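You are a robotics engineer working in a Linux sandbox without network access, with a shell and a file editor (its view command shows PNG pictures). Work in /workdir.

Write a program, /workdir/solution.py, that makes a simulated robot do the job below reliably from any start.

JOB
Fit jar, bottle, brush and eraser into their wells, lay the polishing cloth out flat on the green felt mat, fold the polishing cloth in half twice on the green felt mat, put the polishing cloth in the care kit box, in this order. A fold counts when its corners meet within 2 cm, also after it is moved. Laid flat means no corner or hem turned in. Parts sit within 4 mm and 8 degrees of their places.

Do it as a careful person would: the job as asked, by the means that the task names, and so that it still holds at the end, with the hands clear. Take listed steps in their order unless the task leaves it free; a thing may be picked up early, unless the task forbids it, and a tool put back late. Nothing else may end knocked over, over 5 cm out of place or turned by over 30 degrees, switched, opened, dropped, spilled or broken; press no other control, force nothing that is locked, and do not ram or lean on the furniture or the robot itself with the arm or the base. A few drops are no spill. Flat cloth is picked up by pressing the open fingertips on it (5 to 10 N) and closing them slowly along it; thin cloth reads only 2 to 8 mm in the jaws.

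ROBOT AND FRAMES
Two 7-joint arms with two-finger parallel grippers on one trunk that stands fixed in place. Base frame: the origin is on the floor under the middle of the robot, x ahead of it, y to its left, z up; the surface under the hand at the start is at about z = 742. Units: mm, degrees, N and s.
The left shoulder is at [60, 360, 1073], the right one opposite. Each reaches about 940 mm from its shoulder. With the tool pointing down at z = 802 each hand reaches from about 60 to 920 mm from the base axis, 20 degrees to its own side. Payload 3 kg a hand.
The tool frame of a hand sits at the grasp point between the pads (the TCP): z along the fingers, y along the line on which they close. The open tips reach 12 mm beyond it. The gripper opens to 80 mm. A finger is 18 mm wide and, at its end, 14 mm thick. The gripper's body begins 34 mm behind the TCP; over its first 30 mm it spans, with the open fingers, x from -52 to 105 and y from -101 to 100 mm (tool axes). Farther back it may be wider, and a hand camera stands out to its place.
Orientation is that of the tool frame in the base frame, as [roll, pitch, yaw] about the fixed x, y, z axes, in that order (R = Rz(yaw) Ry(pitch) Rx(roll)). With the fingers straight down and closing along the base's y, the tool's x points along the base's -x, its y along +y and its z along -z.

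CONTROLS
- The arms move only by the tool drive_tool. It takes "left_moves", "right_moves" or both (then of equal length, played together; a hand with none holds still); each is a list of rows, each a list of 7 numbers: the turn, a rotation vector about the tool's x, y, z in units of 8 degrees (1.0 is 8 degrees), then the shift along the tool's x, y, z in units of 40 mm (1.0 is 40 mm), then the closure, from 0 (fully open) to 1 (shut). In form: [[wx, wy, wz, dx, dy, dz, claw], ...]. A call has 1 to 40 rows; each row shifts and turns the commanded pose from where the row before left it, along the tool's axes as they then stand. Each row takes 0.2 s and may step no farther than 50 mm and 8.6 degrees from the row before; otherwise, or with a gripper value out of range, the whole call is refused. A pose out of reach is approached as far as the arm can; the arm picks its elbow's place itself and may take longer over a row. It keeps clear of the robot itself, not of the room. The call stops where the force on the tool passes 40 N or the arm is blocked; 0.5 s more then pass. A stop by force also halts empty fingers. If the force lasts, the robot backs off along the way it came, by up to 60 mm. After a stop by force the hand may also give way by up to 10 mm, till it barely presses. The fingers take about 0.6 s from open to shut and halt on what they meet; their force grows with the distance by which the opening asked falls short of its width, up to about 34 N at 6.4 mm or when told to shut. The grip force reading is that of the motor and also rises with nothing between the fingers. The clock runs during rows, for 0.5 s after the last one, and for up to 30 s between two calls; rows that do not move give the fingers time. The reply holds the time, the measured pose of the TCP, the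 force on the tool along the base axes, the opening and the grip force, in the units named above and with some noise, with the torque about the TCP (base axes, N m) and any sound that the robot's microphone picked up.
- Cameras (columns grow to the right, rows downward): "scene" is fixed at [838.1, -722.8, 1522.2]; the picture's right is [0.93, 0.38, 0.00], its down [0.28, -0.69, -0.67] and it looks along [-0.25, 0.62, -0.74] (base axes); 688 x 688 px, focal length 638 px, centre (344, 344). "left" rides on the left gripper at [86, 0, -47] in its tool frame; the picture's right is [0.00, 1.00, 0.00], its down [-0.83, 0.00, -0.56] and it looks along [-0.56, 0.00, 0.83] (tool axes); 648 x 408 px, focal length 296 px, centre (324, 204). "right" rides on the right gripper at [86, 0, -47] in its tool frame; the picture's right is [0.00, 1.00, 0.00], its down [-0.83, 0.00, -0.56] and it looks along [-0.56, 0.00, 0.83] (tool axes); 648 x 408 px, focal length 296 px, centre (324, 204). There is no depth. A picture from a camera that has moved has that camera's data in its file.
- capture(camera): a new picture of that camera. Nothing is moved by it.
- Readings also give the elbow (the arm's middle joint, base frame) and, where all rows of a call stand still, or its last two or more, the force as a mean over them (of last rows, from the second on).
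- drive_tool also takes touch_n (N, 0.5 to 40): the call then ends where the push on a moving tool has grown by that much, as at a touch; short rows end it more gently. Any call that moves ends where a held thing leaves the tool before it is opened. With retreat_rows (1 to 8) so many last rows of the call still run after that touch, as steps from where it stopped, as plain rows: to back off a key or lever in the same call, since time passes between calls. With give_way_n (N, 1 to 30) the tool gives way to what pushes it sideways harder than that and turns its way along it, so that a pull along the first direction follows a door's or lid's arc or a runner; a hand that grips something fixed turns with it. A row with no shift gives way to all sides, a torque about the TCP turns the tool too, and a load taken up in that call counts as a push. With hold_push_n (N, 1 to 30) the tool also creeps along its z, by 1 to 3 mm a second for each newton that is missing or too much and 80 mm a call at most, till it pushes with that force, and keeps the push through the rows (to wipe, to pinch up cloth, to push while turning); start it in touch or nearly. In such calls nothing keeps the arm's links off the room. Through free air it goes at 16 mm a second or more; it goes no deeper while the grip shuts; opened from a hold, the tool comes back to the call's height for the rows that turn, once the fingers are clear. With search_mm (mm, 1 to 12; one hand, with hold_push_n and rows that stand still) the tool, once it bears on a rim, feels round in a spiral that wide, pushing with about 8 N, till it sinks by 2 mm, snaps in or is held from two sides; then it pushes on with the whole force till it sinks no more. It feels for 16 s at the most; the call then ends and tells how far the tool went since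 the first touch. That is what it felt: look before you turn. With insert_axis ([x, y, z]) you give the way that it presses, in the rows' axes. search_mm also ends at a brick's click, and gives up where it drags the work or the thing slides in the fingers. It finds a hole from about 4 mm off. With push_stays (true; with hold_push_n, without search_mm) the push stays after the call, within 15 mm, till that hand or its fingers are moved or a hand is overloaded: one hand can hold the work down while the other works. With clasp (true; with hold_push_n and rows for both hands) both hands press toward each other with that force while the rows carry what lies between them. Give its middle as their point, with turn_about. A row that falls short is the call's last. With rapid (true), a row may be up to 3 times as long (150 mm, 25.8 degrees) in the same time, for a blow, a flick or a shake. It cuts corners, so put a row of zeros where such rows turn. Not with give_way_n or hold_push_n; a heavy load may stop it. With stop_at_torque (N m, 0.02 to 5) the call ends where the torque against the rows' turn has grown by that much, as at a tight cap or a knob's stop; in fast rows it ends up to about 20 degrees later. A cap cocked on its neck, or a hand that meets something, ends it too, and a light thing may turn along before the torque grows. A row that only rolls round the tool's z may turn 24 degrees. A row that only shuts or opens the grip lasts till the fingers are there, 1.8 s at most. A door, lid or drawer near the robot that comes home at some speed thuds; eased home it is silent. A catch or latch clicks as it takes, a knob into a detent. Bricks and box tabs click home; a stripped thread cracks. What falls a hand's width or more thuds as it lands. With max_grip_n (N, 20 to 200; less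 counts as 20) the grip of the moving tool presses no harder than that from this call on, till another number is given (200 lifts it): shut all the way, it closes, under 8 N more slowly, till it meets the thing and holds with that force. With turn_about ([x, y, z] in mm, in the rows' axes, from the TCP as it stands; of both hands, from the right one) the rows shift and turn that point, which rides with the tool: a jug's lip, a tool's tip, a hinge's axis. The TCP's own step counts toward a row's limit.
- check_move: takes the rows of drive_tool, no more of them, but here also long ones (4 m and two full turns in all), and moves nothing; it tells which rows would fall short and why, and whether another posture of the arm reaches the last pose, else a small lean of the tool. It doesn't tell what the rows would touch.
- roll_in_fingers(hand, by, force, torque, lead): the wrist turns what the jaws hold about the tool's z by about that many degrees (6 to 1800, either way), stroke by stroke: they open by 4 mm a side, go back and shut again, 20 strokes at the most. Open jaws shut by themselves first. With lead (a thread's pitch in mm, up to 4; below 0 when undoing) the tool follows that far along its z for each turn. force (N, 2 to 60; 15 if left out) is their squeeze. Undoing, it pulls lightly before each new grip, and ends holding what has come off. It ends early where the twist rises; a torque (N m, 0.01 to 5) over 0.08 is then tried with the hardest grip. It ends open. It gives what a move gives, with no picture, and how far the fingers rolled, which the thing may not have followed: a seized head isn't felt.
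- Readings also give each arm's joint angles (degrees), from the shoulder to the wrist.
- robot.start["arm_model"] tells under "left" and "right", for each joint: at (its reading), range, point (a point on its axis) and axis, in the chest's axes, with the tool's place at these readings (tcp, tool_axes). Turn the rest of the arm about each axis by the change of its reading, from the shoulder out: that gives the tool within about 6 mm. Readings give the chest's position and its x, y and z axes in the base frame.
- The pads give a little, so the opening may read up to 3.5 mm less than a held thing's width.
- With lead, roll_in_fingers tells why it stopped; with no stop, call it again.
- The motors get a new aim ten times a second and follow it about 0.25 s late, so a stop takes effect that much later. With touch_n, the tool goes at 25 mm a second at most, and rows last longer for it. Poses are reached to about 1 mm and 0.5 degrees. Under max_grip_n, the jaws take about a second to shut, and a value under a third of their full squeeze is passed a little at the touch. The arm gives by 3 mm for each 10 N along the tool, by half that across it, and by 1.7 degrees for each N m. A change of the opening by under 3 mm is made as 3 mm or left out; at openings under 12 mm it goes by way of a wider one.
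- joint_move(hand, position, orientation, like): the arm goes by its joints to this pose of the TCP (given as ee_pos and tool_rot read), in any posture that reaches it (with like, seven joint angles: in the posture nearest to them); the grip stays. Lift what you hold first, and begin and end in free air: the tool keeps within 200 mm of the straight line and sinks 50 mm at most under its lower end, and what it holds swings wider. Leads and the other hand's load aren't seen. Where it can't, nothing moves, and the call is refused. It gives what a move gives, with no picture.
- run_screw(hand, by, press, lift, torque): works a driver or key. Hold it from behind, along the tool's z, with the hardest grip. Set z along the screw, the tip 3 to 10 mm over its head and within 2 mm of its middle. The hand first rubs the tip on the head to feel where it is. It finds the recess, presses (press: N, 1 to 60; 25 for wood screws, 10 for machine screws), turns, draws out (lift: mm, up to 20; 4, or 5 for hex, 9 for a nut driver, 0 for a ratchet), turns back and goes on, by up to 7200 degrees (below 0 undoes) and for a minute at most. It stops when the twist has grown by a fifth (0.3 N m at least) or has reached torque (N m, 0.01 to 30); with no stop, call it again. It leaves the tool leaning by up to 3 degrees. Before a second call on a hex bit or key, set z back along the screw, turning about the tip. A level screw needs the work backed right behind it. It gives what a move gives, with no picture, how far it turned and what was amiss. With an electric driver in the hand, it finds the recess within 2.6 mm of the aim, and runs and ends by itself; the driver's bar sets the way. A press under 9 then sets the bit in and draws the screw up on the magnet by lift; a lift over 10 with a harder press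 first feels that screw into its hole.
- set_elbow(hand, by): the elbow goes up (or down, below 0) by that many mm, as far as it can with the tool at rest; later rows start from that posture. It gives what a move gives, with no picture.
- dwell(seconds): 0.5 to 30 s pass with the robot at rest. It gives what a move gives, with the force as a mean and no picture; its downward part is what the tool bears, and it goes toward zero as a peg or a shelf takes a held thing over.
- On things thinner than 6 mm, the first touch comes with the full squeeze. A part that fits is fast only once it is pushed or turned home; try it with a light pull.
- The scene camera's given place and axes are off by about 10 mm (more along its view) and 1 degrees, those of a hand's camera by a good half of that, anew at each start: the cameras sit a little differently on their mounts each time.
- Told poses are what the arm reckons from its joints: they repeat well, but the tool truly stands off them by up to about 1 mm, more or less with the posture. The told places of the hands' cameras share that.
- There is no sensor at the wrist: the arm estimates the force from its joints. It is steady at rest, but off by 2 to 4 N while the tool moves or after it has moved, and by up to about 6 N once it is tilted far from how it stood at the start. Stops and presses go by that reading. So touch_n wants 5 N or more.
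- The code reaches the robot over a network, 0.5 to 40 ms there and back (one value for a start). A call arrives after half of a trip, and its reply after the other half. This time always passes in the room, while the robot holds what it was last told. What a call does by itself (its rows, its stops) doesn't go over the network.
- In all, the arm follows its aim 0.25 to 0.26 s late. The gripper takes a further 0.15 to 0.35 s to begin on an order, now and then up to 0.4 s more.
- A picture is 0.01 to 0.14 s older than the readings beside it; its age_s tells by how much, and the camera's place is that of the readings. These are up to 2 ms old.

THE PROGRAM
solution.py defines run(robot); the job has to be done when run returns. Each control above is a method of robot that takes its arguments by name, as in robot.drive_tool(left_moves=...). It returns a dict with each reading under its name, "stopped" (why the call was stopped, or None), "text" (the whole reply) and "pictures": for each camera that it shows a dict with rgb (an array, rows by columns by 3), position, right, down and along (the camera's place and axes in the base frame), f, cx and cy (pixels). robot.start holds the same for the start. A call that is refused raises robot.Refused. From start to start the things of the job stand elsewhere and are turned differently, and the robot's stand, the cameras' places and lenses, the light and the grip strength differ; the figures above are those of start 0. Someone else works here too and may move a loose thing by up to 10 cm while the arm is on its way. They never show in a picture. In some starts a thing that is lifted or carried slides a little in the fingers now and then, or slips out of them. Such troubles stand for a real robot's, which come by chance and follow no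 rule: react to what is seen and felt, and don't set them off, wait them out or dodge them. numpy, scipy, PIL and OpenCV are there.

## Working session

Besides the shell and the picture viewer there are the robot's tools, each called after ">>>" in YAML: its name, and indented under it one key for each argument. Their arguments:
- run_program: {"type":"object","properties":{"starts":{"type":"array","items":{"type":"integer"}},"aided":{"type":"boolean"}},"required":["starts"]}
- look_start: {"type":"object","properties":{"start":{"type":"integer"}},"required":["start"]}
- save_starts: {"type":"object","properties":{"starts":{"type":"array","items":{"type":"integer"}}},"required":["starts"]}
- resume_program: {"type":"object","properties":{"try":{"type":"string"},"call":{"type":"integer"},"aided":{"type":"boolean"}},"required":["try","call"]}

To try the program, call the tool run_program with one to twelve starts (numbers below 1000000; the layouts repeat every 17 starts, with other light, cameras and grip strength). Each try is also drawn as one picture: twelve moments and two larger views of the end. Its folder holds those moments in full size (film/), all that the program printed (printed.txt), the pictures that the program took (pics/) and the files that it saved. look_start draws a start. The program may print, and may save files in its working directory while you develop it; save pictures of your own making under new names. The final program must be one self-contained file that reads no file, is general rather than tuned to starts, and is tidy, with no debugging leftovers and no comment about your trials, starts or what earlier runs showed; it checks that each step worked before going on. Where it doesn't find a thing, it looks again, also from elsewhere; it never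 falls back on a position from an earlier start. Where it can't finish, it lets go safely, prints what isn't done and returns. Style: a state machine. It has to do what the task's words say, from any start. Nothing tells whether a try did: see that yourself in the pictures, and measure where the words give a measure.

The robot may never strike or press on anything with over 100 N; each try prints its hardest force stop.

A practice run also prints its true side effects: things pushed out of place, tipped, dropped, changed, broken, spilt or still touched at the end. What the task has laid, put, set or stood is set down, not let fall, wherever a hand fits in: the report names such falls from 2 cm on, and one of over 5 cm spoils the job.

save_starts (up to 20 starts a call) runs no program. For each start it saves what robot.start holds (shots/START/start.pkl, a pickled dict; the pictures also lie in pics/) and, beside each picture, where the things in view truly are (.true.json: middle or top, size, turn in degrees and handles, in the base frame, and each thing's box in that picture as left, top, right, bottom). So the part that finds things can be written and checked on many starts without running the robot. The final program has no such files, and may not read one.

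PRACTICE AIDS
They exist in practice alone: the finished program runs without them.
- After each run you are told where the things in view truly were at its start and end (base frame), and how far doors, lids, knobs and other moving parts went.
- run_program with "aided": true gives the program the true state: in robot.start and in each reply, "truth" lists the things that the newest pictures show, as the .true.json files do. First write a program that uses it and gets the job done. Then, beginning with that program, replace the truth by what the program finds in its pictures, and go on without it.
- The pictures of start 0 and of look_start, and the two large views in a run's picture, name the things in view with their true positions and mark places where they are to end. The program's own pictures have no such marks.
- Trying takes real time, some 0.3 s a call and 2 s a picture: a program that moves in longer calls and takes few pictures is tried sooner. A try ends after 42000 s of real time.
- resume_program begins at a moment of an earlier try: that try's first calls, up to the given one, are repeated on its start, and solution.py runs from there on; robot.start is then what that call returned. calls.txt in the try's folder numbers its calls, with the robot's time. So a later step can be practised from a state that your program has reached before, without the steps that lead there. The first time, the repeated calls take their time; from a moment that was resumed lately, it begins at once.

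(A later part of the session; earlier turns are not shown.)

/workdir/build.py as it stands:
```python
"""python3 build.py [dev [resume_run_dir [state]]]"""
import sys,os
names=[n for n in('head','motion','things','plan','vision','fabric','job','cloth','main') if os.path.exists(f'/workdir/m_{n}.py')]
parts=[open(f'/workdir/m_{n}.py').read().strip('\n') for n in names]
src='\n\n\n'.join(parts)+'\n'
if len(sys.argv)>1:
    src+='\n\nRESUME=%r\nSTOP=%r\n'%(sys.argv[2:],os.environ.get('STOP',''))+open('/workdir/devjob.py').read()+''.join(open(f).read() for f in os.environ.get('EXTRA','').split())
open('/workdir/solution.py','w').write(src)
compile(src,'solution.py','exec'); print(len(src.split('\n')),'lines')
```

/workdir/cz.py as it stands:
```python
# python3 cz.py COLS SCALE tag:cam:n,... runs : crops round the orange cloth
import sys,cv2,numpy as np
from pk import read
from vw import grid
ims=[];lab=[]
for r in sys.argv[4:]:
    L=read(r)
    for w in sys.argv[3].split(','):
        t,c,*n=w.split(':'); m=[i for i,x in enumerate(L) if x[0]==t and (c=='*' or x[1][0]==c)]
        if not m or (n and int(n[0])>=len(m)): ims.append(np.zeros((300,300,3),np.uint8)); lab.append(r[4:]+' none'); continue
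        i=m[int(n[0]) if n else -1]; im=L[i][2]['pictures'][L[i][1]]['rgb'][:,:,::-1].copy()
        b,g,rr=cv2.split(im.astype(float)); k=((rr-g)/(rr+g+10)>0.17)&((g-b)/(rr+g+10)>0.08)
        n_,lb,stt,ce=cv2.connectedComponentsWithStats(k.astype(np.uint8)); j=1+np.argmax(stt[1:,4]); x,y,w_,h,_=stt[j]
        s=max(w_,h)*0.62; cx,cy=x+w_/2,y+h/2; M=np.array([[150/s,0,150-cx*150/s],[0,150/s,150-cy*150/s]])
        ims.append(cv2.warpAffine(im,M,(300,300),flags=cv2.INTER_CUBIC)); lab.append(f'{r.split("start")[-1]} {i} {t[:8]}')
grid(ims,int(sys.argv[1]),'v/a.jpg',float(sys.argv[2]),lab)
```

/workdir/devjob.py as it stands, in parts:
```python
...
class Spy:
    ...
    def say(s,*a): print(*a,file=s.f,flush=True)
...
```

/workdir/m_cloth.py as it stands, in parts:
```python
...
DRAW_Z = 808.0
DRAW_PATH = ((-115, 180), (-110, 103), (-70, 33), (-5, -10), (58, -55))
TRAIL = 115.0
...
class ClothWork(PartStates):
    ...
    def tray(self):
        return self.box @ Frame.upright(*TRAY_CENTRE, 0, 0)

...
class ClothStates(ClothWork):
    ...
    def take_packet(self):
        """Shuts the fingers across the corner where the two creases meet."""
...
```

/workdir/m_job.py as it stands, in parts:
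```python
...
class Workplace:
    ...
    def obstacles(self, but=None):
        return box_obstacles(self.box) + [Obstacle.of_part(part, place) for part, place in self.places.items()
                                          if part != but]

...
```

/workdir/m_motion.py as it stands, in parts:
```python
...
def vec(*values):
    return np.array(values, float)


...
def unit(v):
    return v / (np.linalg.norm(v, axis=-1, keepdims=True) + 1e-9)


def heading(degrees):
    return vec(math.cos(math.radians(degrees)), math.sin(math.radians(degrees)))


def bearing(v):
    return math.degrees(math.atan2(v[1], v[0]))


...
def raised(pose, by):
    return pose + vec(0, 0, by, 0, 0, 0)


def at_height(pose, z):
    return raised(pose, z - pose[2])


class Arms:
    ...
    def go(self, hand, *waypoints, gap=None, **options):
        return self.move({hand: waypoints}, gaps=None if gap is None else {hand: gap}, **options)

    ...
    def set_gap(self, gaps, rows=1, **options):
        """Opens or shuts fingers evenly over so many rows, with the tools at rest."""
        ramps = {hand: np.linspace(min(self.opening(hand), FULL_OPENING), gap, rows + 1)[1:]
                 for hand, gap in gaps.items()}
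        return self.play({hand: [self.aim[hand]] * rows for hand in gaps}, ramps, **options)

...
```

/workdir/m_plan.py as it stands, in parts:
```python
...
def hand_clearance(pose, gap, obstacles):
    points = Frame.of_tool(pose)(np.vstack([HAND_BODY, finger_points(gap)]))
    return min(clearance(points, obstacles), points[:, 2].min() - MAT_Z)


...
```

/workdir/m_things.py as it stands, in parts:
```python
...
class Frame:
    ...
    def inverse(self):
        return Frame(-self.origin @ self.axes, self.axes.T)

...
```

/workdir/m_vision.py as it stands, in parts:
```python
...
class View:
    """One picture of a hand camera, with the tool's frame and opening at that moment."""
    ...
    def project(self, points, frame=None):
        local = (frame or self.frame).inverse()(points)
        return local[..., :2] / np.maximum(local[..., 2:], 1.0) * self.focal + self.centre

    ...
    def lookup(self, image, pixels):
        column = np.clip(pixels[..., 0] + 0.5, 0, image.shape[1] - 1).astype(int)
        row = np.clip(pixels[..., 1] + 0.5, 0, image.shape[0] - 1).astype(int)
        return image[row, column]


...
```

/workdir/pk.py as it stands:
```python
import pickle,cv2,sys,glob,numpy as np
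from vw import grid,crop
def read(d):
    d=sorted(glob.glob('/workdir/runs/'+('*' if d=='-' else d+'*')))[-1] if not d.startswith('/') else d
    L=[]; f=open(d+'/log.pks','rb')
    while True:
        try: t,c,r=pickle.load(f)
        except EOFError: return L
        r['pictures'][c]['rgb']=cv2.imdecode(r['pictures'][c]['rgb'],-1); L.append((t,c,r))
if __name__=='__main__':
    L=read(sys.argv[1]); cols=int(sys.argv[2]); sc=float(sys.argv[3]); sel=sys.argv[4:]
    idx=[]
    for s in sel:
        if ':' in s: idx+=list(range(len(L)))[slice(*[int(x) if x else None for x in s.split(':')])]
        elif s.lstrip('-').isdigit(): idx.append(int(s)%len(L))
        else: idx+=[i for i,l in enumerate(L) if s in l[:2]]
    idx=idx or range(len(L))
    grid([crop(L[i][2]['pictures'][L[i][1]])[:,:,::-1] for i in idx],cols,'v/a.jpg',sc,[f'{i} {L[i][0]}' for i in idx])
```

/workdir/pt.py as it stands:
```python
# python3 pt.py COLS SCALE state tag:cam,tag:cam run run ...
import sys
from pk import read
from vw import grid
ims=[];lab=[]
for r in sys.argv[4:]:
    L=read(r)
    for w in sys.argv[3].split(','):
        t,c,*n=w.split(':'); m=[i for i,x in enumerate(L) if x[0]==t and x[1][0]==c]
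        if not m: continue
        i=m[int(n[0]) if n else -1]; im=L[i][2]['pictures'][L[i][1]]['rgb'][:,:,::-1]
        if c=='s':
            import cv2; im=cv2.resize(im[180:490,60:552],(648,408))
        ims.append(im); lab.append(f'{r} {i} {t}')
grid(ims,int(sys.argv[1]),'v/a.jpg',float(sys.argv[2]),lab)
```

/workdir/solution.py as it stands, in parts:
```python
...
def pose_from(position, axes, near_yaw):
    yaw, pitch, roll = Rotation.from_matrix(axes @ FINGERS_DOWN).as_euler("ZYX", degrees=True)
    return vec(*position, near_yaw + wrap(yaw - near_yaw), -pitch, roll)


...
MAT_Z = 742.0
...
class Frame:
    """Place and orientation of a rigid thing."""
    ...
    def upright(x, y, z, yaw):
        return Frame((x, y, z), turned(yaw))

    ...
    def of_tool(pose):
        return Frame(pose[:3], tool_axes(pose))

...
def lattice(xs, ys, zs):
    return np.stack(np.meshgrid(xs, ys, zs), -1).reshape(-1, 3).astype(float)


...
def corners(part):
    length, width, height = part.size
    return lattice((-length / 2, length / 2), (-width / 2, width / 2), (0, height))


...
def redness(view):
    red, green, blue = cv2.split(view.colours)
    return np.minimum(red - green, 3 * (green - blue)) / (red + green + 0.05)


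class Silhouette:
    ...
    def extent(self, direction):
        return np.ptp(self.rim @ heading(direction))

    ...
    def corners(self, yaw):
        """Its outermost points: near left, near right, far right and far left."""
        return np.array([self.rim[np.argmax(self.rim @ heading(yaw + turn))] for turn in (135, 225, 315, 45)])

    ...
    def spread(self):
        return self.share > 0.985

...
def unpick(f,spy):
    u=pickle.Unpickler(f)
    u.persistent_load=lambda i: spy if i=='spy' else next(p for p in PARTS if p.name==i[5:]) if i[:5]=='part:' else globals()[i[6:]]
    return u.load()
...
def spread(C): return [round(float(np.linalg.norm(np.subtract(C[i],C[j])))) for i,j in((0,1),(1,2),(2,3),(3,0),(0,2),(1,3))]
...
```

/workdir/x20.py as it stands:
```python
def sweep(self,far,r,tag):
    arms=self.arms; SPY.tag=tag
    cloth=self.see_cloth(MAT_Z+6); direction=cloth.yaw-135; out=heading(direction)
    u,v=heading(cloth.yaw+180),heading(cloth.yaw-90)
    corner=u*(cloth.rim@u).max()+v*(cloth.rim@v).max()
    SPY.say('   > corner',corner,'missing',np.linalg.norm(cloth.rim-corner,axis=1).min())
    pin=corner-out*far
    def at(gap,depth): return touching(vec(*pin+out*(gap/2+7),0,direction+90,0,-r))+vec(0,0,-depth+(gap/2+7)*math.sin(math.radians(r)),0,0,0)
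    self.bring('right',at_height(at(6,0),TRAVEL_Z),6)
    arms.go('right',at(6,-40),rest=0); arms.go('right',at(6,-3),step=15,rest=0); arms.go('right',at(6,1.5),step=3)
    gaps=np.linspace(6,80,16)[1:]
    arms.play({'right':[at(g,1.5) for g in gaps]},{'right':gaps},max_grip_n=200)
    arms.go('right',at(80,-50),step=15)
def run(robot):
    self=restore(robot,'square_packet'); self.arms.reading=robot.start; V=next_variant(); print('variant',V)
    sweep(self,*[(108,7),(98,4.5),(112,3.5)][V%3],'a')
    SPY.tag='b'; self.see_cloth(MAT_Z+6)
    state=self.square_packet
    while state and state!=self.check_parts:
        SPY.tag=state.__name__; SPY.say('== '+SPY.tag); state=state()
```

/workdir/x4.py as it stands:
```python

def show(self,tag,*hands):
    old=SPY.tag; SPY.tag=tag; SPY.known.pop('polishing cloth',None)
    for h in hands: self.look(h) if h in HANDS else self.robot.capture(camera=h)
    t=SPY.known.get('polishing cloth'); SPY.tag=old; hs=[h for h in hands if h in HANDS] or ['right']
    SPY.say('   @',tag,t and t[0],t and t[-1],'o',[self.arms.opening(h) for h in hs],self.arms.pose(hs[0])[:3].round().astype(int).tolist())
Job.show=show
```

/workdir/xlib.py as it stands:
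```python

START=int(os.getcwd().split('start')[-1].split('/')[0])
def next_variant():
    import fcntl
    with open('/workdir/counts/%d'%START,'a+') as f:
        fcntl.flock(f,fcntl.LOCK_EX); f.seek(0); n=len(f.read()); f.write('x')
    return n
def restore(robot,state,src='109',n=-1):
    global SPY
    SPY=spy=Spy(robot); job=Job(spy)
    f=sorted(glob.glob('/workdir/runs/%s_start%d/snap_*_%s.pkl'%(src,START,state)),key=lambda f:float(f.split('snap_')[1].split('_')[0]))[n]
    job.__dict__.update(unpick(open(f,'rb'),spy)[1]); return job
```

View /workdir/v/a.jpg

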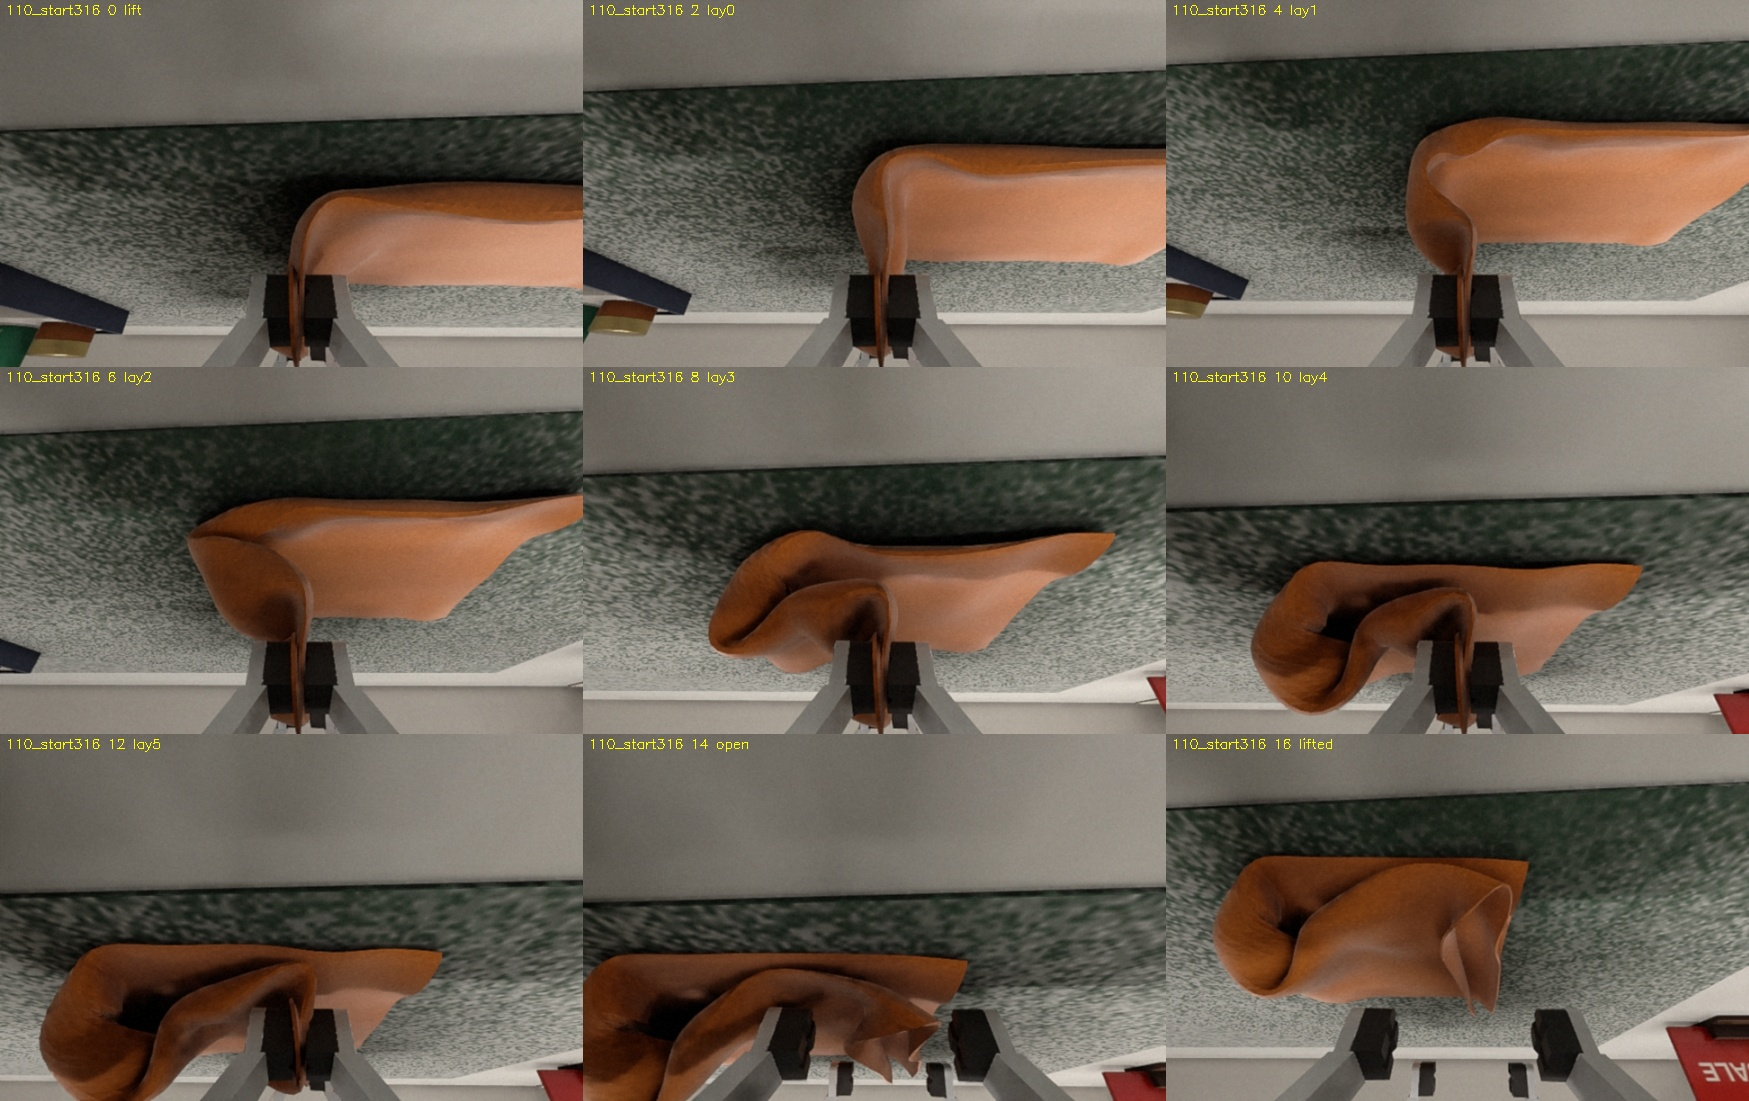

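```bash
cd /workdir && cat > x22.py <<'E'
def stow_lead(self,lead,z=DRAW_Z):
    arms = self.arms
    start = arms.aim["right"]
    tail, poses = start[:2] + TRAIL * heading(start[3]), [at_height(start, 785)]
    stops = [start[:2], *self.tray(np.insert(DRAW_PATH, 2, 0, axis=1))[:, :2]]
    for point in np.vstack([np.linspace(first, last, 2 + int(np.linalg.norm(last - first) / 14))[1:] for first, last in zip(stops, stops[1:])]):
        tail = point + TRAIL * unit(tail - point)
        y=self.tray.inverse()((*point,0))[1]
        pose = vec(*point, z, bearing(tail - point)+np.interp(y,(30,110),(lead,0)), -15, 0)
        poses.append(raised(pose, max(0.0, 10 - hand_clearance(pose, 0, self.obstacles()))))
    arms.go("right", *poses, step=16, rest=2)
    arms.set_gap({"right": 24})
    clear = arms.aim["right"] + vec(*-25 * heading(poses[-1][3]), 35, 0, 0, 0)
    arms.go("right", clear, raised(clear, 40), step=15)
def run(robot):
    self=restore(robot,'square_packet'); arms=self.arms; arms.reading=robot.start; V=next_variant(); print('variant',V)
    sw,lead=[(1,14),(0,14),(1,25),(0,25)][V]
    if sw: sweep(self,112,3.5,'a')
    SPY.say('== take_packet'); SPY.tag='take'; self.take_packet(); stow_lead(self,lead)
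    state=self.check_packet
    while state and state!=self.check_parts:
        SPY.tag=state.__name__; SPY.say('== '+SPY.tag); state=state()
E
rm -rf counts; mkdir counts; EXTRA="x4.py xlib.py x20.py x22.py" python3 build.py dev
```

```text
2006 lines
```

>>> resume_program:
  try: "109_start315"
  call: 262
  aided: true

```text
start 315: the program ran to its end; ended at 440 s after 38 calls; force stops 0; side effects: none; picture: runs/131_start315/film.png
truly, at the start (base frame, mm): shoe cream jar middle [517.0, 16.0, 763.0], turned 84.0 degrees; sole wash bottle middle [618.0, -121.0, 788.0], turned 137.0 degrees; polish brush middle [494.0, -106.0, 760.0], turned -112.0 degrees; suede eraser middle [749.0, -63.0, 758.0], turned -34.0 degrees; polishing cloth middle [725.0, 167.0, 753.0], its own corners [[631.0, 264.0, 744.0], [546.0, 163.0, 743.0], [826.0, 99.0, 743.0], [900.0, 189.0, 748.0]], 39% lying open; green felt mat top [710.0, -115.0, 742.0], turned 90.0 degrees; care kit box top [616.0, -420.0, 746.0], turned -90.0 degrees; care kit box middle [655.0, -420.0, 755.0], turned -90.0 degrees
truly, at the end (base frame, mm): shoe cream jar middle [768.0, -358.0, 771.0], turned 98.0 degrees; sole wash bottle middle [765.0, -417.0, 796.0], turned 73.0 degrees; polish brush middle [779.0, -484.0, 768.0], turned -91.0 degrees; suede eraser middle [741.0, -482.0, 766.0], turned -92.0 degrees; polishing cloth middle [599.0, -394.0, 752.0], its own corners [[527.0, -320.0, 747.0], [539.0, -320.0, 757.0], [532.0, -321.0, 758.0], [527.0, -333.0, 750.0]], 26% lying open; green felt mat top [710.0, -115.0, 742.0], turned 90.0 degrees; care kit box top [624.0, -421.0, 746.0], turned -92.0 degrees; care kit box middle [663.0, -423.0, 755.0], turned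 -92.0 degrees; number one cube middle [580.0, 440.0, 754.0], turned -96.0 degrees; dune style block middle [580.0, 530.0, 754.0], turned -90.0 degrees; harbour style block middle [642.0, 445.0, 754.0], turned -87.0 degrees; number zero cube middle [642.0, 530.0, 754.0], turned -82.0 degrees; meadow style block middle [704.0, 530.0, 754.0], turned -88.0 degrees; sale header middle [780.0, 460.0, 781.0], turned -90.0 degrees; header rack middle [780.0, 460.0, 750.0], turned -90.0 degrees
variant 0
```

>>> resume_program:
  try: "109_start315"
  call: 262
  aided: true

```text
start 315: the program ran to its end; ended at 425 s after 28 calls; force stops 0; side effects: none; picture: runs/132_start315/film.png
truly, at the start (base frame, mm): shoe cream jar middle [517.0, 16.0, 763.0], turned 84.0 degrees; sole wash bottle middle [618.0, -121.0, 788.0], turned 137.0 degrees; polish brush middle [494.0, -106.0, 760.0], turned -112.0 degrees; suede eraser middle [749.0, -63.0, 758.0], turned -34.0 degrees; polishing cloth middle [725.0, 167.0, 753.0], its own corners [[631.0, 264.0, 744.0], [546.0, 163.0, 743.0], [826.0, 99.0, 743.0], [900.0, 189.0, 748.0]], 39% lying open; green felt mat top [710.0, -115.0, 742.0], turned 90.0 degrees; care kit box top [616.0, -420.0, 746.0], turned -90.0 degrees; care kit box middle [655.0, -420.0, 755.0], turned -90.0 degrees
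truly, at the end (base frame, mm): shoe cream jar middle [768.0, -358.0, 771.0], turned 98.0 degrees; sole wash bottle middle [765.0, -417.0, 796.0], turned 73.0 degrees; polish brush middle [779.0, -484.0, 768.0], turned -91.0 degrees; suede eraser middle [741.0, -482.0, 766.0], turned -92.0 degrees; polishing cloth middle [600.0, -395.0, 754.0], its own corners [[527.0, -320.0, 747.0], [546.0, -322.0, 759.0], [533.0, -331.0, 764.0], [527.0, -331.0, 749.0]], 25% lying open; green felt mat top [710.0, -115.0, 742.0], turned 90.0 degrees; care kit box top [624.0, -421.0, 746.0], turned -92.0 degrees; care kit box middle [663.0, -423.0, 755.0], turned -92.0 degrees; number one cube middle [580.0, 440.0, 754.0], turned -96.0 degrees; dune style block middle [580.0, 530.0, 754.0], turned -90.0 degrees; harbour style block middle [642.0, 445.0, 754.0], turned -87.0 degrees; number zero cube middle [642.0, 530.0, 754.0], turned -82.0 degrees; meadow style block middle [704.0, 530.0, 754.0], turned -88.0 degrees; sale header middle [780.0, 460.0, 781.0], turned -90.0 degrees; header rack middle [780.0, 460.0, 750.0], turned -90.0 degrees
variant 1
```

```bash
cd /workdir && python3 lay.py 131 132 | head -2; python3 cz.py 6 1.0 take:r:0,check_packet:r:0,check_packet:r:1 131_start315 132_start315
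```

```text
131 315     4, 10   2, -1   1, -4 |  -6,  9  -1, -4  -4,-14 |  -9,  9  -4, -3  -8, -8 | 18 25 19
132 315     5,  9   2, -1   1, -2 |  -9,  8 -13, -1 -11,-16 |  -8,  8 -12,  4 -15,-12 | 14 24 23
```

View /workdir/v/a.jpg

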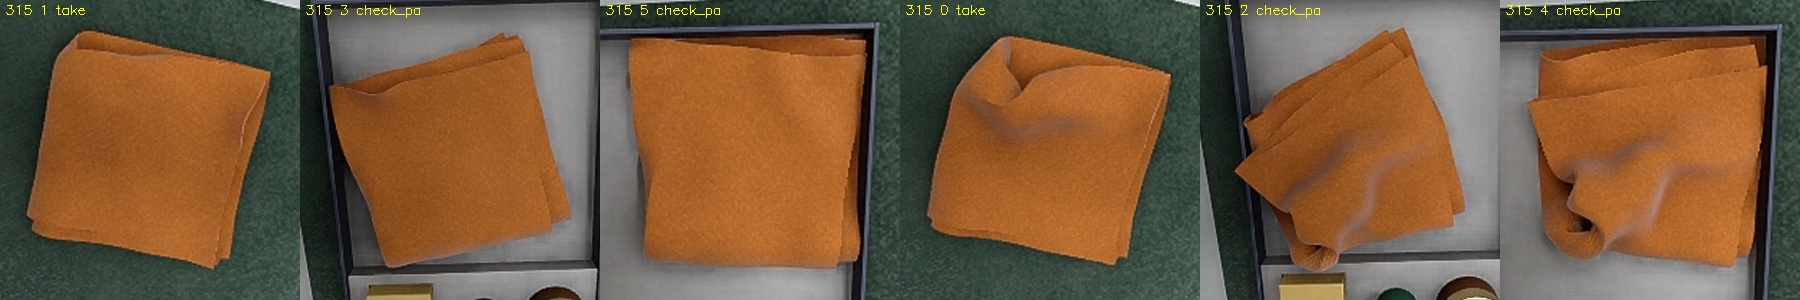

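```bash
cd /workdir && cat > pu.py <<'E'
import sys,glob,re
exec(open('/workdir/solution.py').read())
for r in sys.argv[1:]:
  for d in sorted(glob.glob('/workdir/runs/'+r+'*'),key=lambda d:int(d.split('start')[-1])):
    f=glob.glob(d+'/snap_*_square_packet.pkl')
    if not f: continue
    c=unpick(open(f[0],'rb'),None)[1]['cloth']
    u,v=heading(c.yaw+180),heading(c.yaw-90); corner=u*(c.rim@u).max()+v*(c.rim@v).max()
    K=c.corners(c.yaw); T=re.findall(r'TRUE \((\[.*\]), \(\S+ (\S+)\)\)',open(d+'/trace.txt').read().split('== square_packet')[0])[-1]
    print(d.split('/')[-1],'missing %.0f'%np.linalg.norm(c.rim-corner,axis=1).min(),'sides',spread(K)[:4],'ext %.0f %.0f'%(c.extent(c.yaw),c.extent(c.yaw+90)),'share %.3f'%c.share,'spread',max(eval(T[0])),'top',T[1])
E
python3 pu.py 101_ 105_ 109_ 122_
```

```text
Traceback (most recent call last):
  File "/workdir/pu.py", line 2, in <module>
    exec(open('/workdir/solution.py').read())
    ~~~~^^^^^^^^^^^^^^^^^^^^^^^^^^^^^^^^^^^^^
  File "<string>", line 1953, in <module>
ValueError: invalid literal for int() with base 10: ''
```

```bash
cd /workdir && python3 build.py dev && python3 pu.py 101_ 105_ 109_ 122_
```

```text
1945 lines
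101_start245 missing 10 sides [148, 158, 151, 147] ext 161 164 share 0.268 spread 15 top 764.0
101_start246 missing 8 sides [154, 159, 156, 147] ext 164 164 share 0.275 spread 13 top 762.0
101_start247 missing 18 sides [146, 144, 155, 154] ext 160 164 share 0.270 spread 28 top 773.0
101_start248 missing 8 sides [157, 159, 152, 153] ext 164 167 share 0.279 spread 14 top 764.0
101_start249 missing 8 sides [151, 157, 150, 150] ext 162 160 share 0.270 spread 12 top 760.0
101_start250 missing 8 sides [148, 157, 150, 149] ext 161 158 share 0.266 spread 14 top 758.0
101_start251 missing 24 sides [138, 145, 153, 154] ext 157 163 share 0.257 spread 12 top 771.0
101_start252 missing 11 sides [147, 157, 149, 155] ext 160 160 share 0.263 spread 16 top 760.0
101_start253 missing 16 sides [143, 156, 149, 162] ext 166 160 share 0.271 spread 22 top 760.0
101_start254 missing 14 sides [148, 155, 150, 147] ext 163 162 share 0.267 spread 18 top 761.0
101_start255 missing 10 sides [150, 154, 152, 151] ext 160 163 share 0.269 spread 11 top 761.0
101_start256 missing 8 sides [150, 156, 149, 152] ext 162 159 share 0.269 spread 12 top 763.0
105_start263 missing 11 sides [168, 157, 156, 152] ext 162 180 share 0.300 spread 39 top 759.0
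105_start265 missing 14 sides [147, 156, 157, 151] ext 160 165 share 0.276 spread 17 top 762.0
105_start268 missing 14 sides [154, 154, 157, 149] ext 160 170 share 0.274 spread 14 top 763.0
105_start271 missing 13 sides [156, 158, 149, 147] ext 172 159 share 0.268 spread 16 top 764.0
105_start272 missing 10 sides [146, 156, 149, 151] ext 161 156 share 0.262 spread 16 top 758.0
105_start280 missing 14 sides [150, 157, 153, 155] ext 163 166 share 0.275 spread 15 top 762.0
105_start282 missing 12 sides [149, 157, 153, 155] ext 163 161 share 0.274 spread 19 top 760.0
105_start285 missing 13 sides [148, 159, 153, 154] ext 163 166 share 0.273 spread 15 top 760.0
105_start288 missing 14 sides [150, 156, 152, 156] ext 160 167 share 0.274 spread 21 top 761.0
105_start289 missing 7 sides [155, 158, 154, 145] ext 165 161 share 0.271 spread 18 top 767.0
105_start297 missing 9 sides [151, 157, 147, 143] ext 166 163 share 0.270 spread 32 top 773.0
105_start314 missing 12 sides [141, 159, 153, 147] ext 162 163 share 0.266 spread 10 top 770.0
109_start315 missing 27 sides [127, 147, 152, 143] ext 157 159 share 0.259 spread 14 top 779.0
109_start316 missing 26 sides [121, 158, 152, 157] ext 161 161 share 0.265 spread 15 top 779.0
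109_start317 missing 14 sides [139, 156, 152, 161] ext 165 161 share 0.272 spread 18 top 759.0
109_start318 missing 29 sides [117, 151, 153, 154] ext 159 161 share 0.261 spread 11 top 777.0
109_start319 missing 11 sides [143, 159, 152, 149] ext 161 159 share 0.264 spread 15 top 758.0
109_start321 missing 11 sides [155, 158, 150, 150] ext 163 168 share 0.274 spread 15 top 763.0
109_start322 missing 11 sides [164, 154, 149, 147] ext 165 169 share 0.271 spread 13 top 767.0
109_start323 missing 9 sides [147, 156, 150, 149] ext 160 158 share 0.264 spread 15 top 759.0
109_start1002 missing 10 sides [150, 159, 151, 154] ext 162 164 share 0.275 spread 12 top 761.0
109_start1004 missing 14 sides [154, 155, 153, 150] ext 162 167 share 0.268 spread 14 top 764.0
109_start1006 missing 10 sides [152, 157, 154, 152] ext 164 164 share 0.276 spread 14 top 759.0
122_start316 missing 8 sides [157, 156, 153, 146] ext 161 167 share 0.274 spread 23 top 764.0
122_start318 missing 4 sides [162, 156, 162, 144] ext 157 171 share 0.285 spread 35 top 765.0
122_start320 missing 12 sides [153, 157, 156, 154] ext 167 165 share 0.276 spread 19 top 763.0
122_start324 missing 15 sides [153, 158, 156, 150] ext 161 170 share 0.274 spread 14 top 763.0
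122_start325 missing 15 sides [143, 152, 155, 153] ext 160 162 share 0.270 spread 15 top 771.0
122_start326 missing 10 sides [158, 151, 163, 149] ext 164 169 share 0.283 spread 25 top 765.0
122_start327 missing 12 sides [144, 151, 152, 150] ext 156 161 share 0.265 spread 16 top 766.0
122_start328 missing 9 sides [149, 153, 150, 152] ext 158 160 share 0.268 spread 15 top 764.0
122_start329 missing 7 sides [165, 158, 162, 149] ext 163 175 share 0.293 spread 37 top 761.0
122_start330 missing 20 sides [141, 154, 154, 154] ext 157 163 share 0.266 spread 13 top 771.0
122_start331 missing 10 sides [159, 157, 158, 148] ext 163 170 share 0.280 spread 31 top 761.0
```

```bash
cd /workdir && python3 pt.py 6 0.48 pinched:r,pinched:l 122_start315 122_start316 122_start318 122_start320 122_start324 122_start325 122_start326 122_start327 122_start328 122_start329 122_start330 122_start331; grep -h '@ pinched' runs/122_start*/trace.txt | cut -c1-150
```

```text
   @ pinched [[548, 248, 744], [546, -54, 743], [793, -62, 743], [804, 244, 743]] 769.0 o [2.4, 2.7] [674, 212, 758]
   @ pinched [[546, 259, 744], [522, -43, 743], [791, -49, 743], [800, 257, 743]] 763.0 o [2.3, 2.3] [672, 221, 758]
   @ pinched [[551, 259, 744], [523, -42, 743], [791, -52, 743], [805, 254, 743]] 762.0 o [2.3, 2.3] [676, 219, 758]
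   @ pinched [[546, 252, 744], [523, -49, 743], [791, -57, 743], [801, 251, 743]] 762.0 o [2.4, 2.4] [672, 213, 758]
   @ pinched [[536, 249, 744], [529, -53, 743], [798, -44, 743], [791, 262, 743]] 763.0 o [2.3, 2.3] [663, 220, 757]
   @ pinched [[544, 254, 744], [530, -49, 743], [795, -49, 743], [799, 257, 743]] 762.0 o [2.3, 2.3] [671, 220, 758]
   @ pinched [[539, 252, 744], [528, -51, 743], [798, -44, 743], [793, 262, 743]] 763.0 o [2.2, 2.2] [666, 219, 757]
   @ pinched [[547, 257, 744], [530, -46, 743], [799, -47, 743], [800, 260, 743]] 763.0 o [2.4, 2.4] [673, 219, 757]
   @ pinched [[540, 255, 744], [524, -47, 743], [792, -49, 743], [794, 259, 743]] 762.0 o [2.4, 2.4] [666, 221, 758]
   @ pinched [[544, 253, 744], [533, -50, 743], [799, -48, 743], [798, 260, 743]] 762.0 o [2.2, 2.2] [672, 221, 758]
   @ pinched [[544, 252, 744], [530, -49, 743], [798, -48, 743], [799, 260, 743]] 762.0 o [2.4, 2.4] [672, 221, 758]
   @ pinched [[596, 258, 744], [572, -45, 743], [842, -49, 743], [850, 258, 743]] 762.0 o [2.2, 2.2] [721, 220, 758]
```

View /workdir/v/a.jpg

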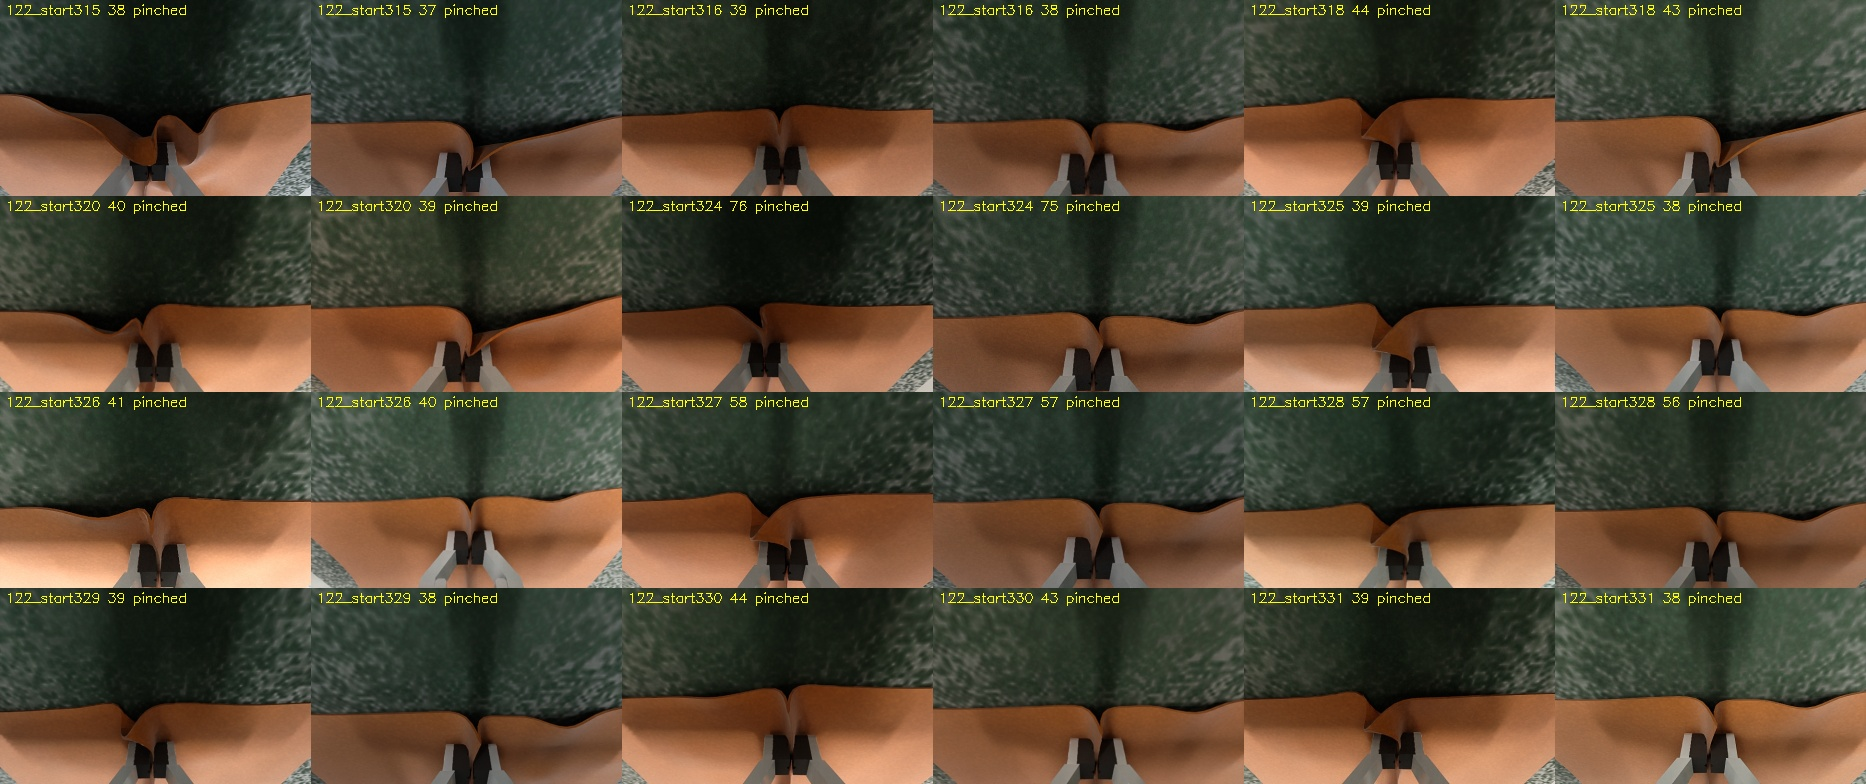

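```bash
cd /workdir && cat pk.py x17.py; sed -n '/^class View/,/^class Model/p' m_vision.py | head -90; cat > nt.py <<'E'
import sys,glob,re
exec(open('/workdir/solution.py').read())
from pk import read
for r in sys.argv[1:]:
  for d in sorted(glob.glob('/workdir/runs/'+r+'*')):
    name=d.split('/')[-1]; s=name.split('start')[1]
    f=glob.glob(d+'/snap_*_fold_once.pkl') or glob.glob('/workdir/runs/109_start%s/snap_*_fold_once.pkl'%s)
    cams=unpick(open(f[0],'rb'),None)[1]['cameras']; out=[]
    for tag,c,rd in read(name):
        if c=='scene' or not(tag in('pinched',) or '109' not in name and '122' not in name): continue
        axes=Rotation.from_euler('xyz',rd[c+'_tool_rot'],degrees=True).as_matrix(); pose=pose_from(rd[c+'_ee_pos'],axes,0)
        if pose[2]>765 or rd[c+'_opening']>10: continue
        view=View(cams[c],rd['pictures'][c],Frame.of_tool(pose),rd[c+'_opening'])
        res=[]
        for lo,hi in((-27,-12),(-20,-8)):
          spots=Frame.upright(*pose[:2],MAT_Z+2,pose[3])(lattice(np.arange(lo,hi,1.5),np.arange(-60,61,2),(0,)))
          px=view.project(spots); sh=view.lookup(view.clear,px); res.append('%.2f'%np.mean(view.lookup(redness(view),px)[sh]<0.07))
        out.append(tag[:3]+c[0]+' '+'/'.join(res))
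    print(name,*out,sep='  ')
E
python3 nt.py 122_ 114 115 116 117 118 119 120 121
```

```text
import pickle,cv2,sys,glob,numpy as np
from vw import grid,crop
def read(d):
    d=sorted(glob.glob('/workdir/runs/'+('*' if d=='-' else d+'*')))[-1] if not d.startswith('/') else d
    L=[]; f=open(d+'/log.pks','rb')
    while True:
        try: t,c,r=pickle.load(f)
        except EOFError: return L
        r['pictures'][c]['rgb']=cv2.imdecode(r['pictures'][c]['rgb'],-1); L.append((t,c,r))
if __name__=='__main__':
    L=read(sys.argv[1]); cols=int(sys.argv[2]); sc=float(sys.argv[3]); sel=sys.argv[4:]
    idx=[]
    for s in sel:
        if ':' in s: idx+=list(range(len(L)))[slice(*[int(x) if x else None for x in s.split(':')])]
        elif s.lstrip('-').isdigit(): idx.append(int(s)%len(L))
        else: idx+=[i for i,l in enumerate(L) if s in l[:2]]
    idx=idx or range(len(L))
    grid([crop(L[i][2]['pictures'][L[i][1]])[:,:,::-1] for i in idx],cols,'v/a.jpg',sc,[f'{i} {L[i][0]}' for i in idx])
def run(robot):
    global PINCH_DEPTH
    self=restore(robot,'fold_once'); V=next_variant(); print('variant',V); arms=self.arms
    near_left, near_right, far_right, far_left = self.cloth.corners(self.cloth.yaw)
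    left, right = (near_left + far_left) / 2, (near_right + far_right) / 2
    yaw = bearing(right - left)
    inward = heading(yaw + RIGHT)
    poses = {"left": vec(*left + 35 * heading(yaw), MAT_Z + 45, yaw, 0, 0),
             "right": vec(*right - 35 * heading(yaw), MAT_Z + 45, yaw + 180, 0, 0)}
    arms.reading=robot.start; arms.aim=dict(poses); arms.gap=dict.fromkeys(HANDS,PINCH_GAP)
    S=lambda t: self.show(t,'right')
    drift=(0,0)
    if V==1: drift=(0.03,0)
    p=self.bear_down(poses, PINCH_DEPTH)
    if V==2: arms.play({h:[p[h]]*5 for h in p},dict.fromkeys(p,np.linspace(57,22,6)[1:]),max_grip_n=200)
    else: self.work_fingers(p, GATHERED_GAP, drift)
    S('gathered')
    self.hover(poses,1.5,step=4); S('eased')
    self.shut_on_cloth(poses, 1.5); S('pinched')
class View:
    """One picture of a hand camera, with the tool's frame and opening at that moment."""

    def __init__(self, camera, picture, tool, opening):
        self.camera, self.tool = camera, tool
        self.screens = list(tool(finger_points(opening)).reshape(2, -1, 3))
        self.rgb = picture["rgb"]
        self.told = Frame(picture["position"], np.array([picture[k] for k in ("right", "down", "along")]).T)
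        self.focal, self.centre = picture["f"], vec(picture["cx"] - 0.5, picture["cy"] - 0.5)

    @property
    def frame(self):
        return self.told @ self.camera.mount

    def project(self, points, frame=None):
        local = (frame or self.frame).inverse()(points)
        return local[..., :2] / np.maximum(local[..., 2:], 1.0) * self.focal + self.centre

    def ground(self, pixels, z):
        """Where the rays through pixels meet the level z."""
        rays = np.insert((pixels - self.centre) / self.focal, 2, 1.0, axis=-1) @ self.frame.axes.T
        return self.frame.origin + rays * (z - self.frame.origin[2]) / np.minimum(rays[..., 2:], -0.05)

    @cached_property
    def colours(self):
        return cv2.GaussianBlur((self.rgb / self.camera.white).astype(np.float32), (0, 0), 0.7)

    @cached_property
    def classes(self):
        hue, saturation, value = cv2.split(cv2.cvtColor(cv2.GaussianBlur(self.colours, (0, 0), 1.0), cv2.COLOR_RGB2HSV))
        strong = (saturation > 0.27) & (value > 0.1)
        return (ORANGE * (strong & (hue < 36)) + YELLOW * (strong & (hue > 35) & (hue < 75))
                + GREEN * (strong & (hue > 146) & (hue < 175)) + PALE * ((saturation < 0.15) & (value > 0.5))
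                + GLARE * ((value > 1.2) | (self.rgb.max(axis=2) > 250)) + DARK * (value < 0.3)
                + FELT * ((hue > 75) & (hue < 175) & (value < 0.72) & (saturation > 0.03)))

    def behind(self, *screens):
        """The same picture, less what further convex bodies (given by their points) hide."""
        view = copy(self)
        view.screens = self.screens + list(screens)
        return view

    @property
    def clear(self):
        """The part of the picture that the fingers and other screens leave free."""
        mask = np.ones(self.rgb.shape[:2], np.uint8)
        for screen in self.screens:
            if self.frame.inverse()(screen)[:, 2].min() > 5:
                cv2.fillConvexPoly(mask, cv2.convexHull(self.project(screen).astype(np.int32)), 0)
        return cv2.erode(mask, np.ones((9, 9)), borderValue=0) > 0

    def lookup(self, image, pixels):
        column = np.clip(pixels[..., 0] + 0.5, 0, image.shape[1] - 1).astype(int)
        row = np.clip(pixels[..., 1] + 0.5, 0, image.shape[0] - 1).astype(int)
        return image[row, column]


# ---------------------------------------------------------------------------
# Finding things by their colours
# ---------------------------------------------------------------------------


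@dataclass
class Probes:
    """Points in a thing's frame that should (or, around it, should not) show some colour classes."""
    points: np.ndarray
    classes: np.ndarray
    inside: np.ndarray
    normals: np.ndarray = None

    @staticmethod
    def flat(*groups):
        return Probes(np.vstack([points for points, _, _ in groups]),
                      np.concatenate([[classes] * len(points) for points, classes, _ in groups]),
                      np.concatenate([[inside] * len(points) for points, _, inside in groups]))

    def agreement(self, views, origins, axes):
        """How well the pictures agree, from 0 to 1, with the thing standing at each of origins."""
        hits, seen, facing = np.zeros((3, 2, len(origins)))
        points = origins[:, None] + self.points @ axes.T
        for view in views:
            weights = np.ones(points.shape[:2])
            if self.normals is not None:
                frontal = np.sum(unit(view.frame.origin - points) * (self.normals @ axes.T), axis=-1)
                weights = np.where(self.inside, np.maximum(frontal - 0.15, 0), np.abs(frontal) < 0.3)
            pixels = view.project(points)
            shown = weights * view.lookup(view.clear, pixels)
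            right = shown * ((view.lookup(view.classes, pixels) & self.classes > 0) == self.inside)
            for k, group in enumerate((self.inside, ~self.inside)):
                hits[k] += right[:, group].sum(axis=1)
122_start315  pinl 0.39/0.25  pinr 0.27/0.15
122_start316  pinl 0.09/0.00  pinr 0.00/0.00
122_start318  pinl 0.24/0.09  pinr 0.00/0.00
122_start320  pinl 0.27/0.14  pinr 0.10/0.02
122_start324  pinl 0.02/0.00  pinr 0.01/0.00
122_start325  pinl 0.00/0.00  pinr 0.01/0.00
122_start326  pinl 0.00/0.00  pinr 0.00/0.00
122_start327  pinl 0.02/0.00  pinr 0.01/0.00
122_start328  pinl 0.04/0.00  pinr 0.02/0.00
122_start329  pinl 0.10/0.01  pinr 0.00/0.00
122_start330  pinl 0.01/0.00  pinr 0.00/0.00
122_start331  pinl 0.01/0.00  pinr 0.01/0.00
114_start320  pinr 0.17/0.05  lair 0.53/0.48
115_start320  pinr 0.00/0.00  lair 0.43/0.43
116_start320  pinr 0.00/0.00
117_start320  pinr 0.00/0.00
118_start320  pinr 0.00/0.00
119_start320  pinr 0.00/0.00
120_start320  pinr 0.14/0.02
121_start320  pinr 0.13/0.06
```

```bash
cd /workdir && for r in 114 115 116 117 118 119 120 121; do echo $r $(grep -E '@ (pinched|laid)' runs/${r}_start320/trace.txt | cut -c1-110); done; python3 pt.py 4 0.7 pinched:r 114_start320 115_start320 116_start320 117_start320 118_start320 119_start320 120_start320 121_start320; grep -h "> cloth" runs/109_start320/trace.txt runs/122_start315/trace.txt | awk 'NR<7 || (NR>21 && NR<28)' | cut -c1-190
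```

```text
114 @ pinched [[541, 246, 744], [549, -58, 743], [764, -73, 743], [802, 234, 743]] 761.0 o [2.4] [660, -23, 758 @ laid [[670, 245, 743], [617, -51, 743], [638, -70, 743], [672, 237, 744]] 766.0 o [2.6] [531, -18, 764]
115 @ pinched [[543, 255, 744], [504, -46, 743], [771, -71, 743], [801, 236, 743]] 763.0 o [2.4] [660, -22, 758 @ laid [[665, 255, 743], [684, -48, 743], [643, -65, 744], [673, 240, 745]] 768.0 o [2.4] [530, -18, 763]
116 @ pinched [[540, 246, 744], [527, -57, 743], [794, -60, 743], [796, 247, 743]] 763.0 o [2.4] [661, -23, 758
117 @ pinched [[541, 246, 744], [525, -57, 743], [794, -60, 743], [796, 247, 743]] 763.0 o [2.4] [660, -22, 758
118 @ pinched [[540, 246, 744], [526, -57, 743], [794, -60, 743], [796, 247, 743]] 763.0 o [2.4] [660, -22, 758
119 @ pinched [[541, 246, 744], [526, -57, 743], [793, -60, 743], [797, 247, 743]] 763.0 o [2.4] [660, -22, 758
120 @ pinched [[541, 246, 744], [547, -57, 743], [767, -73, 743], [802, 235, 743]] 761.0 o [2.4] [661, -23, 758
121 @ pinched [[542, 245, 744], [545, -56, 743], [760, -76, 743], [803, 230, 743]] 768.0 o [2.4] [661, -22, 758
   > cloth share 0.403 yaw 2.6 [692. 145.] [[585, 225], [525, 79], [845, 96], [868, 194]] [158, 320, 101, 285, 290, 362] TRUE ([133, 289, 115, 279, 256, 356], (0.39, 774.0))
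   > cloth share 0.748 yaw -9.9 [ 670. -144.] [[556, -7], [501, -246], [816, -246], [844, -58]] [245, 315, 190, 292, 353, 391] TRUE ([204, 286, 177, 291, 314, 374], (0.73, 766.0))
   > cloth share 1.015 yaw -7.7 [681.  92.] [[549, 254], [510, -44], [809, -70], [844, 235]] [301, 300, 307, 296, 415, 435] TRUE ([299, 300, 307, 294, 414, 434], (1.0, 758.0))
   > cloth share 1.017 yaw 0.0 [668.  91.] [[520, 242], [508, -55], [810, -59], [820, 245]] [297, 302, 304, 300, 418, 433] TRUE ([297, 302, 306, 301, 419, 434], (0.99, 753.0))
   > cloth share 0.505 yaw -1.7 [591.  94.] [[522, 248], [517, -55], [637, -71], [675, 234]] [303, 121, 307, 154, 339, 329] TRUE ([279, 39, 307, 10, 314, 272], (0.49, 776.0))
   > cloth share 0.488 yaw -2.7 [594.  98.] [[525, 248], [515, -39], [648, -53], [669, 240]] [287, 134, 294, 144, 325, 319] TRUE ([272, 24, 281, 14, 291, 262], (0.48, 767.0))
   > cloth share 1.007 yaw -0.4 [671.  95.] [[528, 248], [507, -49], [811, -57], [827, 244]] [298, 304, 301, 299, 416, 434] TRUE ([299, 304, 302, 299, 417, 434], (0.99, 748.0))
   > cloth share 0.498 yaw -2.1 [599.  98.] [[530, 252], [521, -38], [651, -62], [679, 245]] [290, 132, 308, 149, 337, 324] TRUE ([295, 46, 307, 3, 305, 298], (0.49, 774.0))
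   > cloth share 0.502 yaw -3.0 [596.  94.] [[525, 245], [508, -38], [654, -58], [674, 242]] [284, 147, 301, 149, 329, 326] TRUE ([299, 34, 299, 3, 297, 302], (0.49, 768.0))
   > cloth share 0.505 yaw -3.4 [596.  92.] [[523, 244], [506, -40], [659, -54], [674, 240]] [285, 154, 294, 151, 328, 327] TRUE ([302, 29, 293, 3, 292, 304], (0.5, 762.0))
   > cloth share 0.505 yaw 0.5 [589.  85.] [[510, 229], [505, -46], [662, -60], [660, 235]] [275, 158, 295, 150, 327, 321] TRUE ([302, 44, 294, 3, 293, 303], (0.49, 769.0))
   > cloth share 0.501 yaw -1.1 [589.  86.] [[512, 231], [504, -51], [656, -61], [661, 234]] [282, 152, 295, 149, 326, 325] TRUE ([301, 37, 294, 3, 293, 302], (0.5, 765.0))
```

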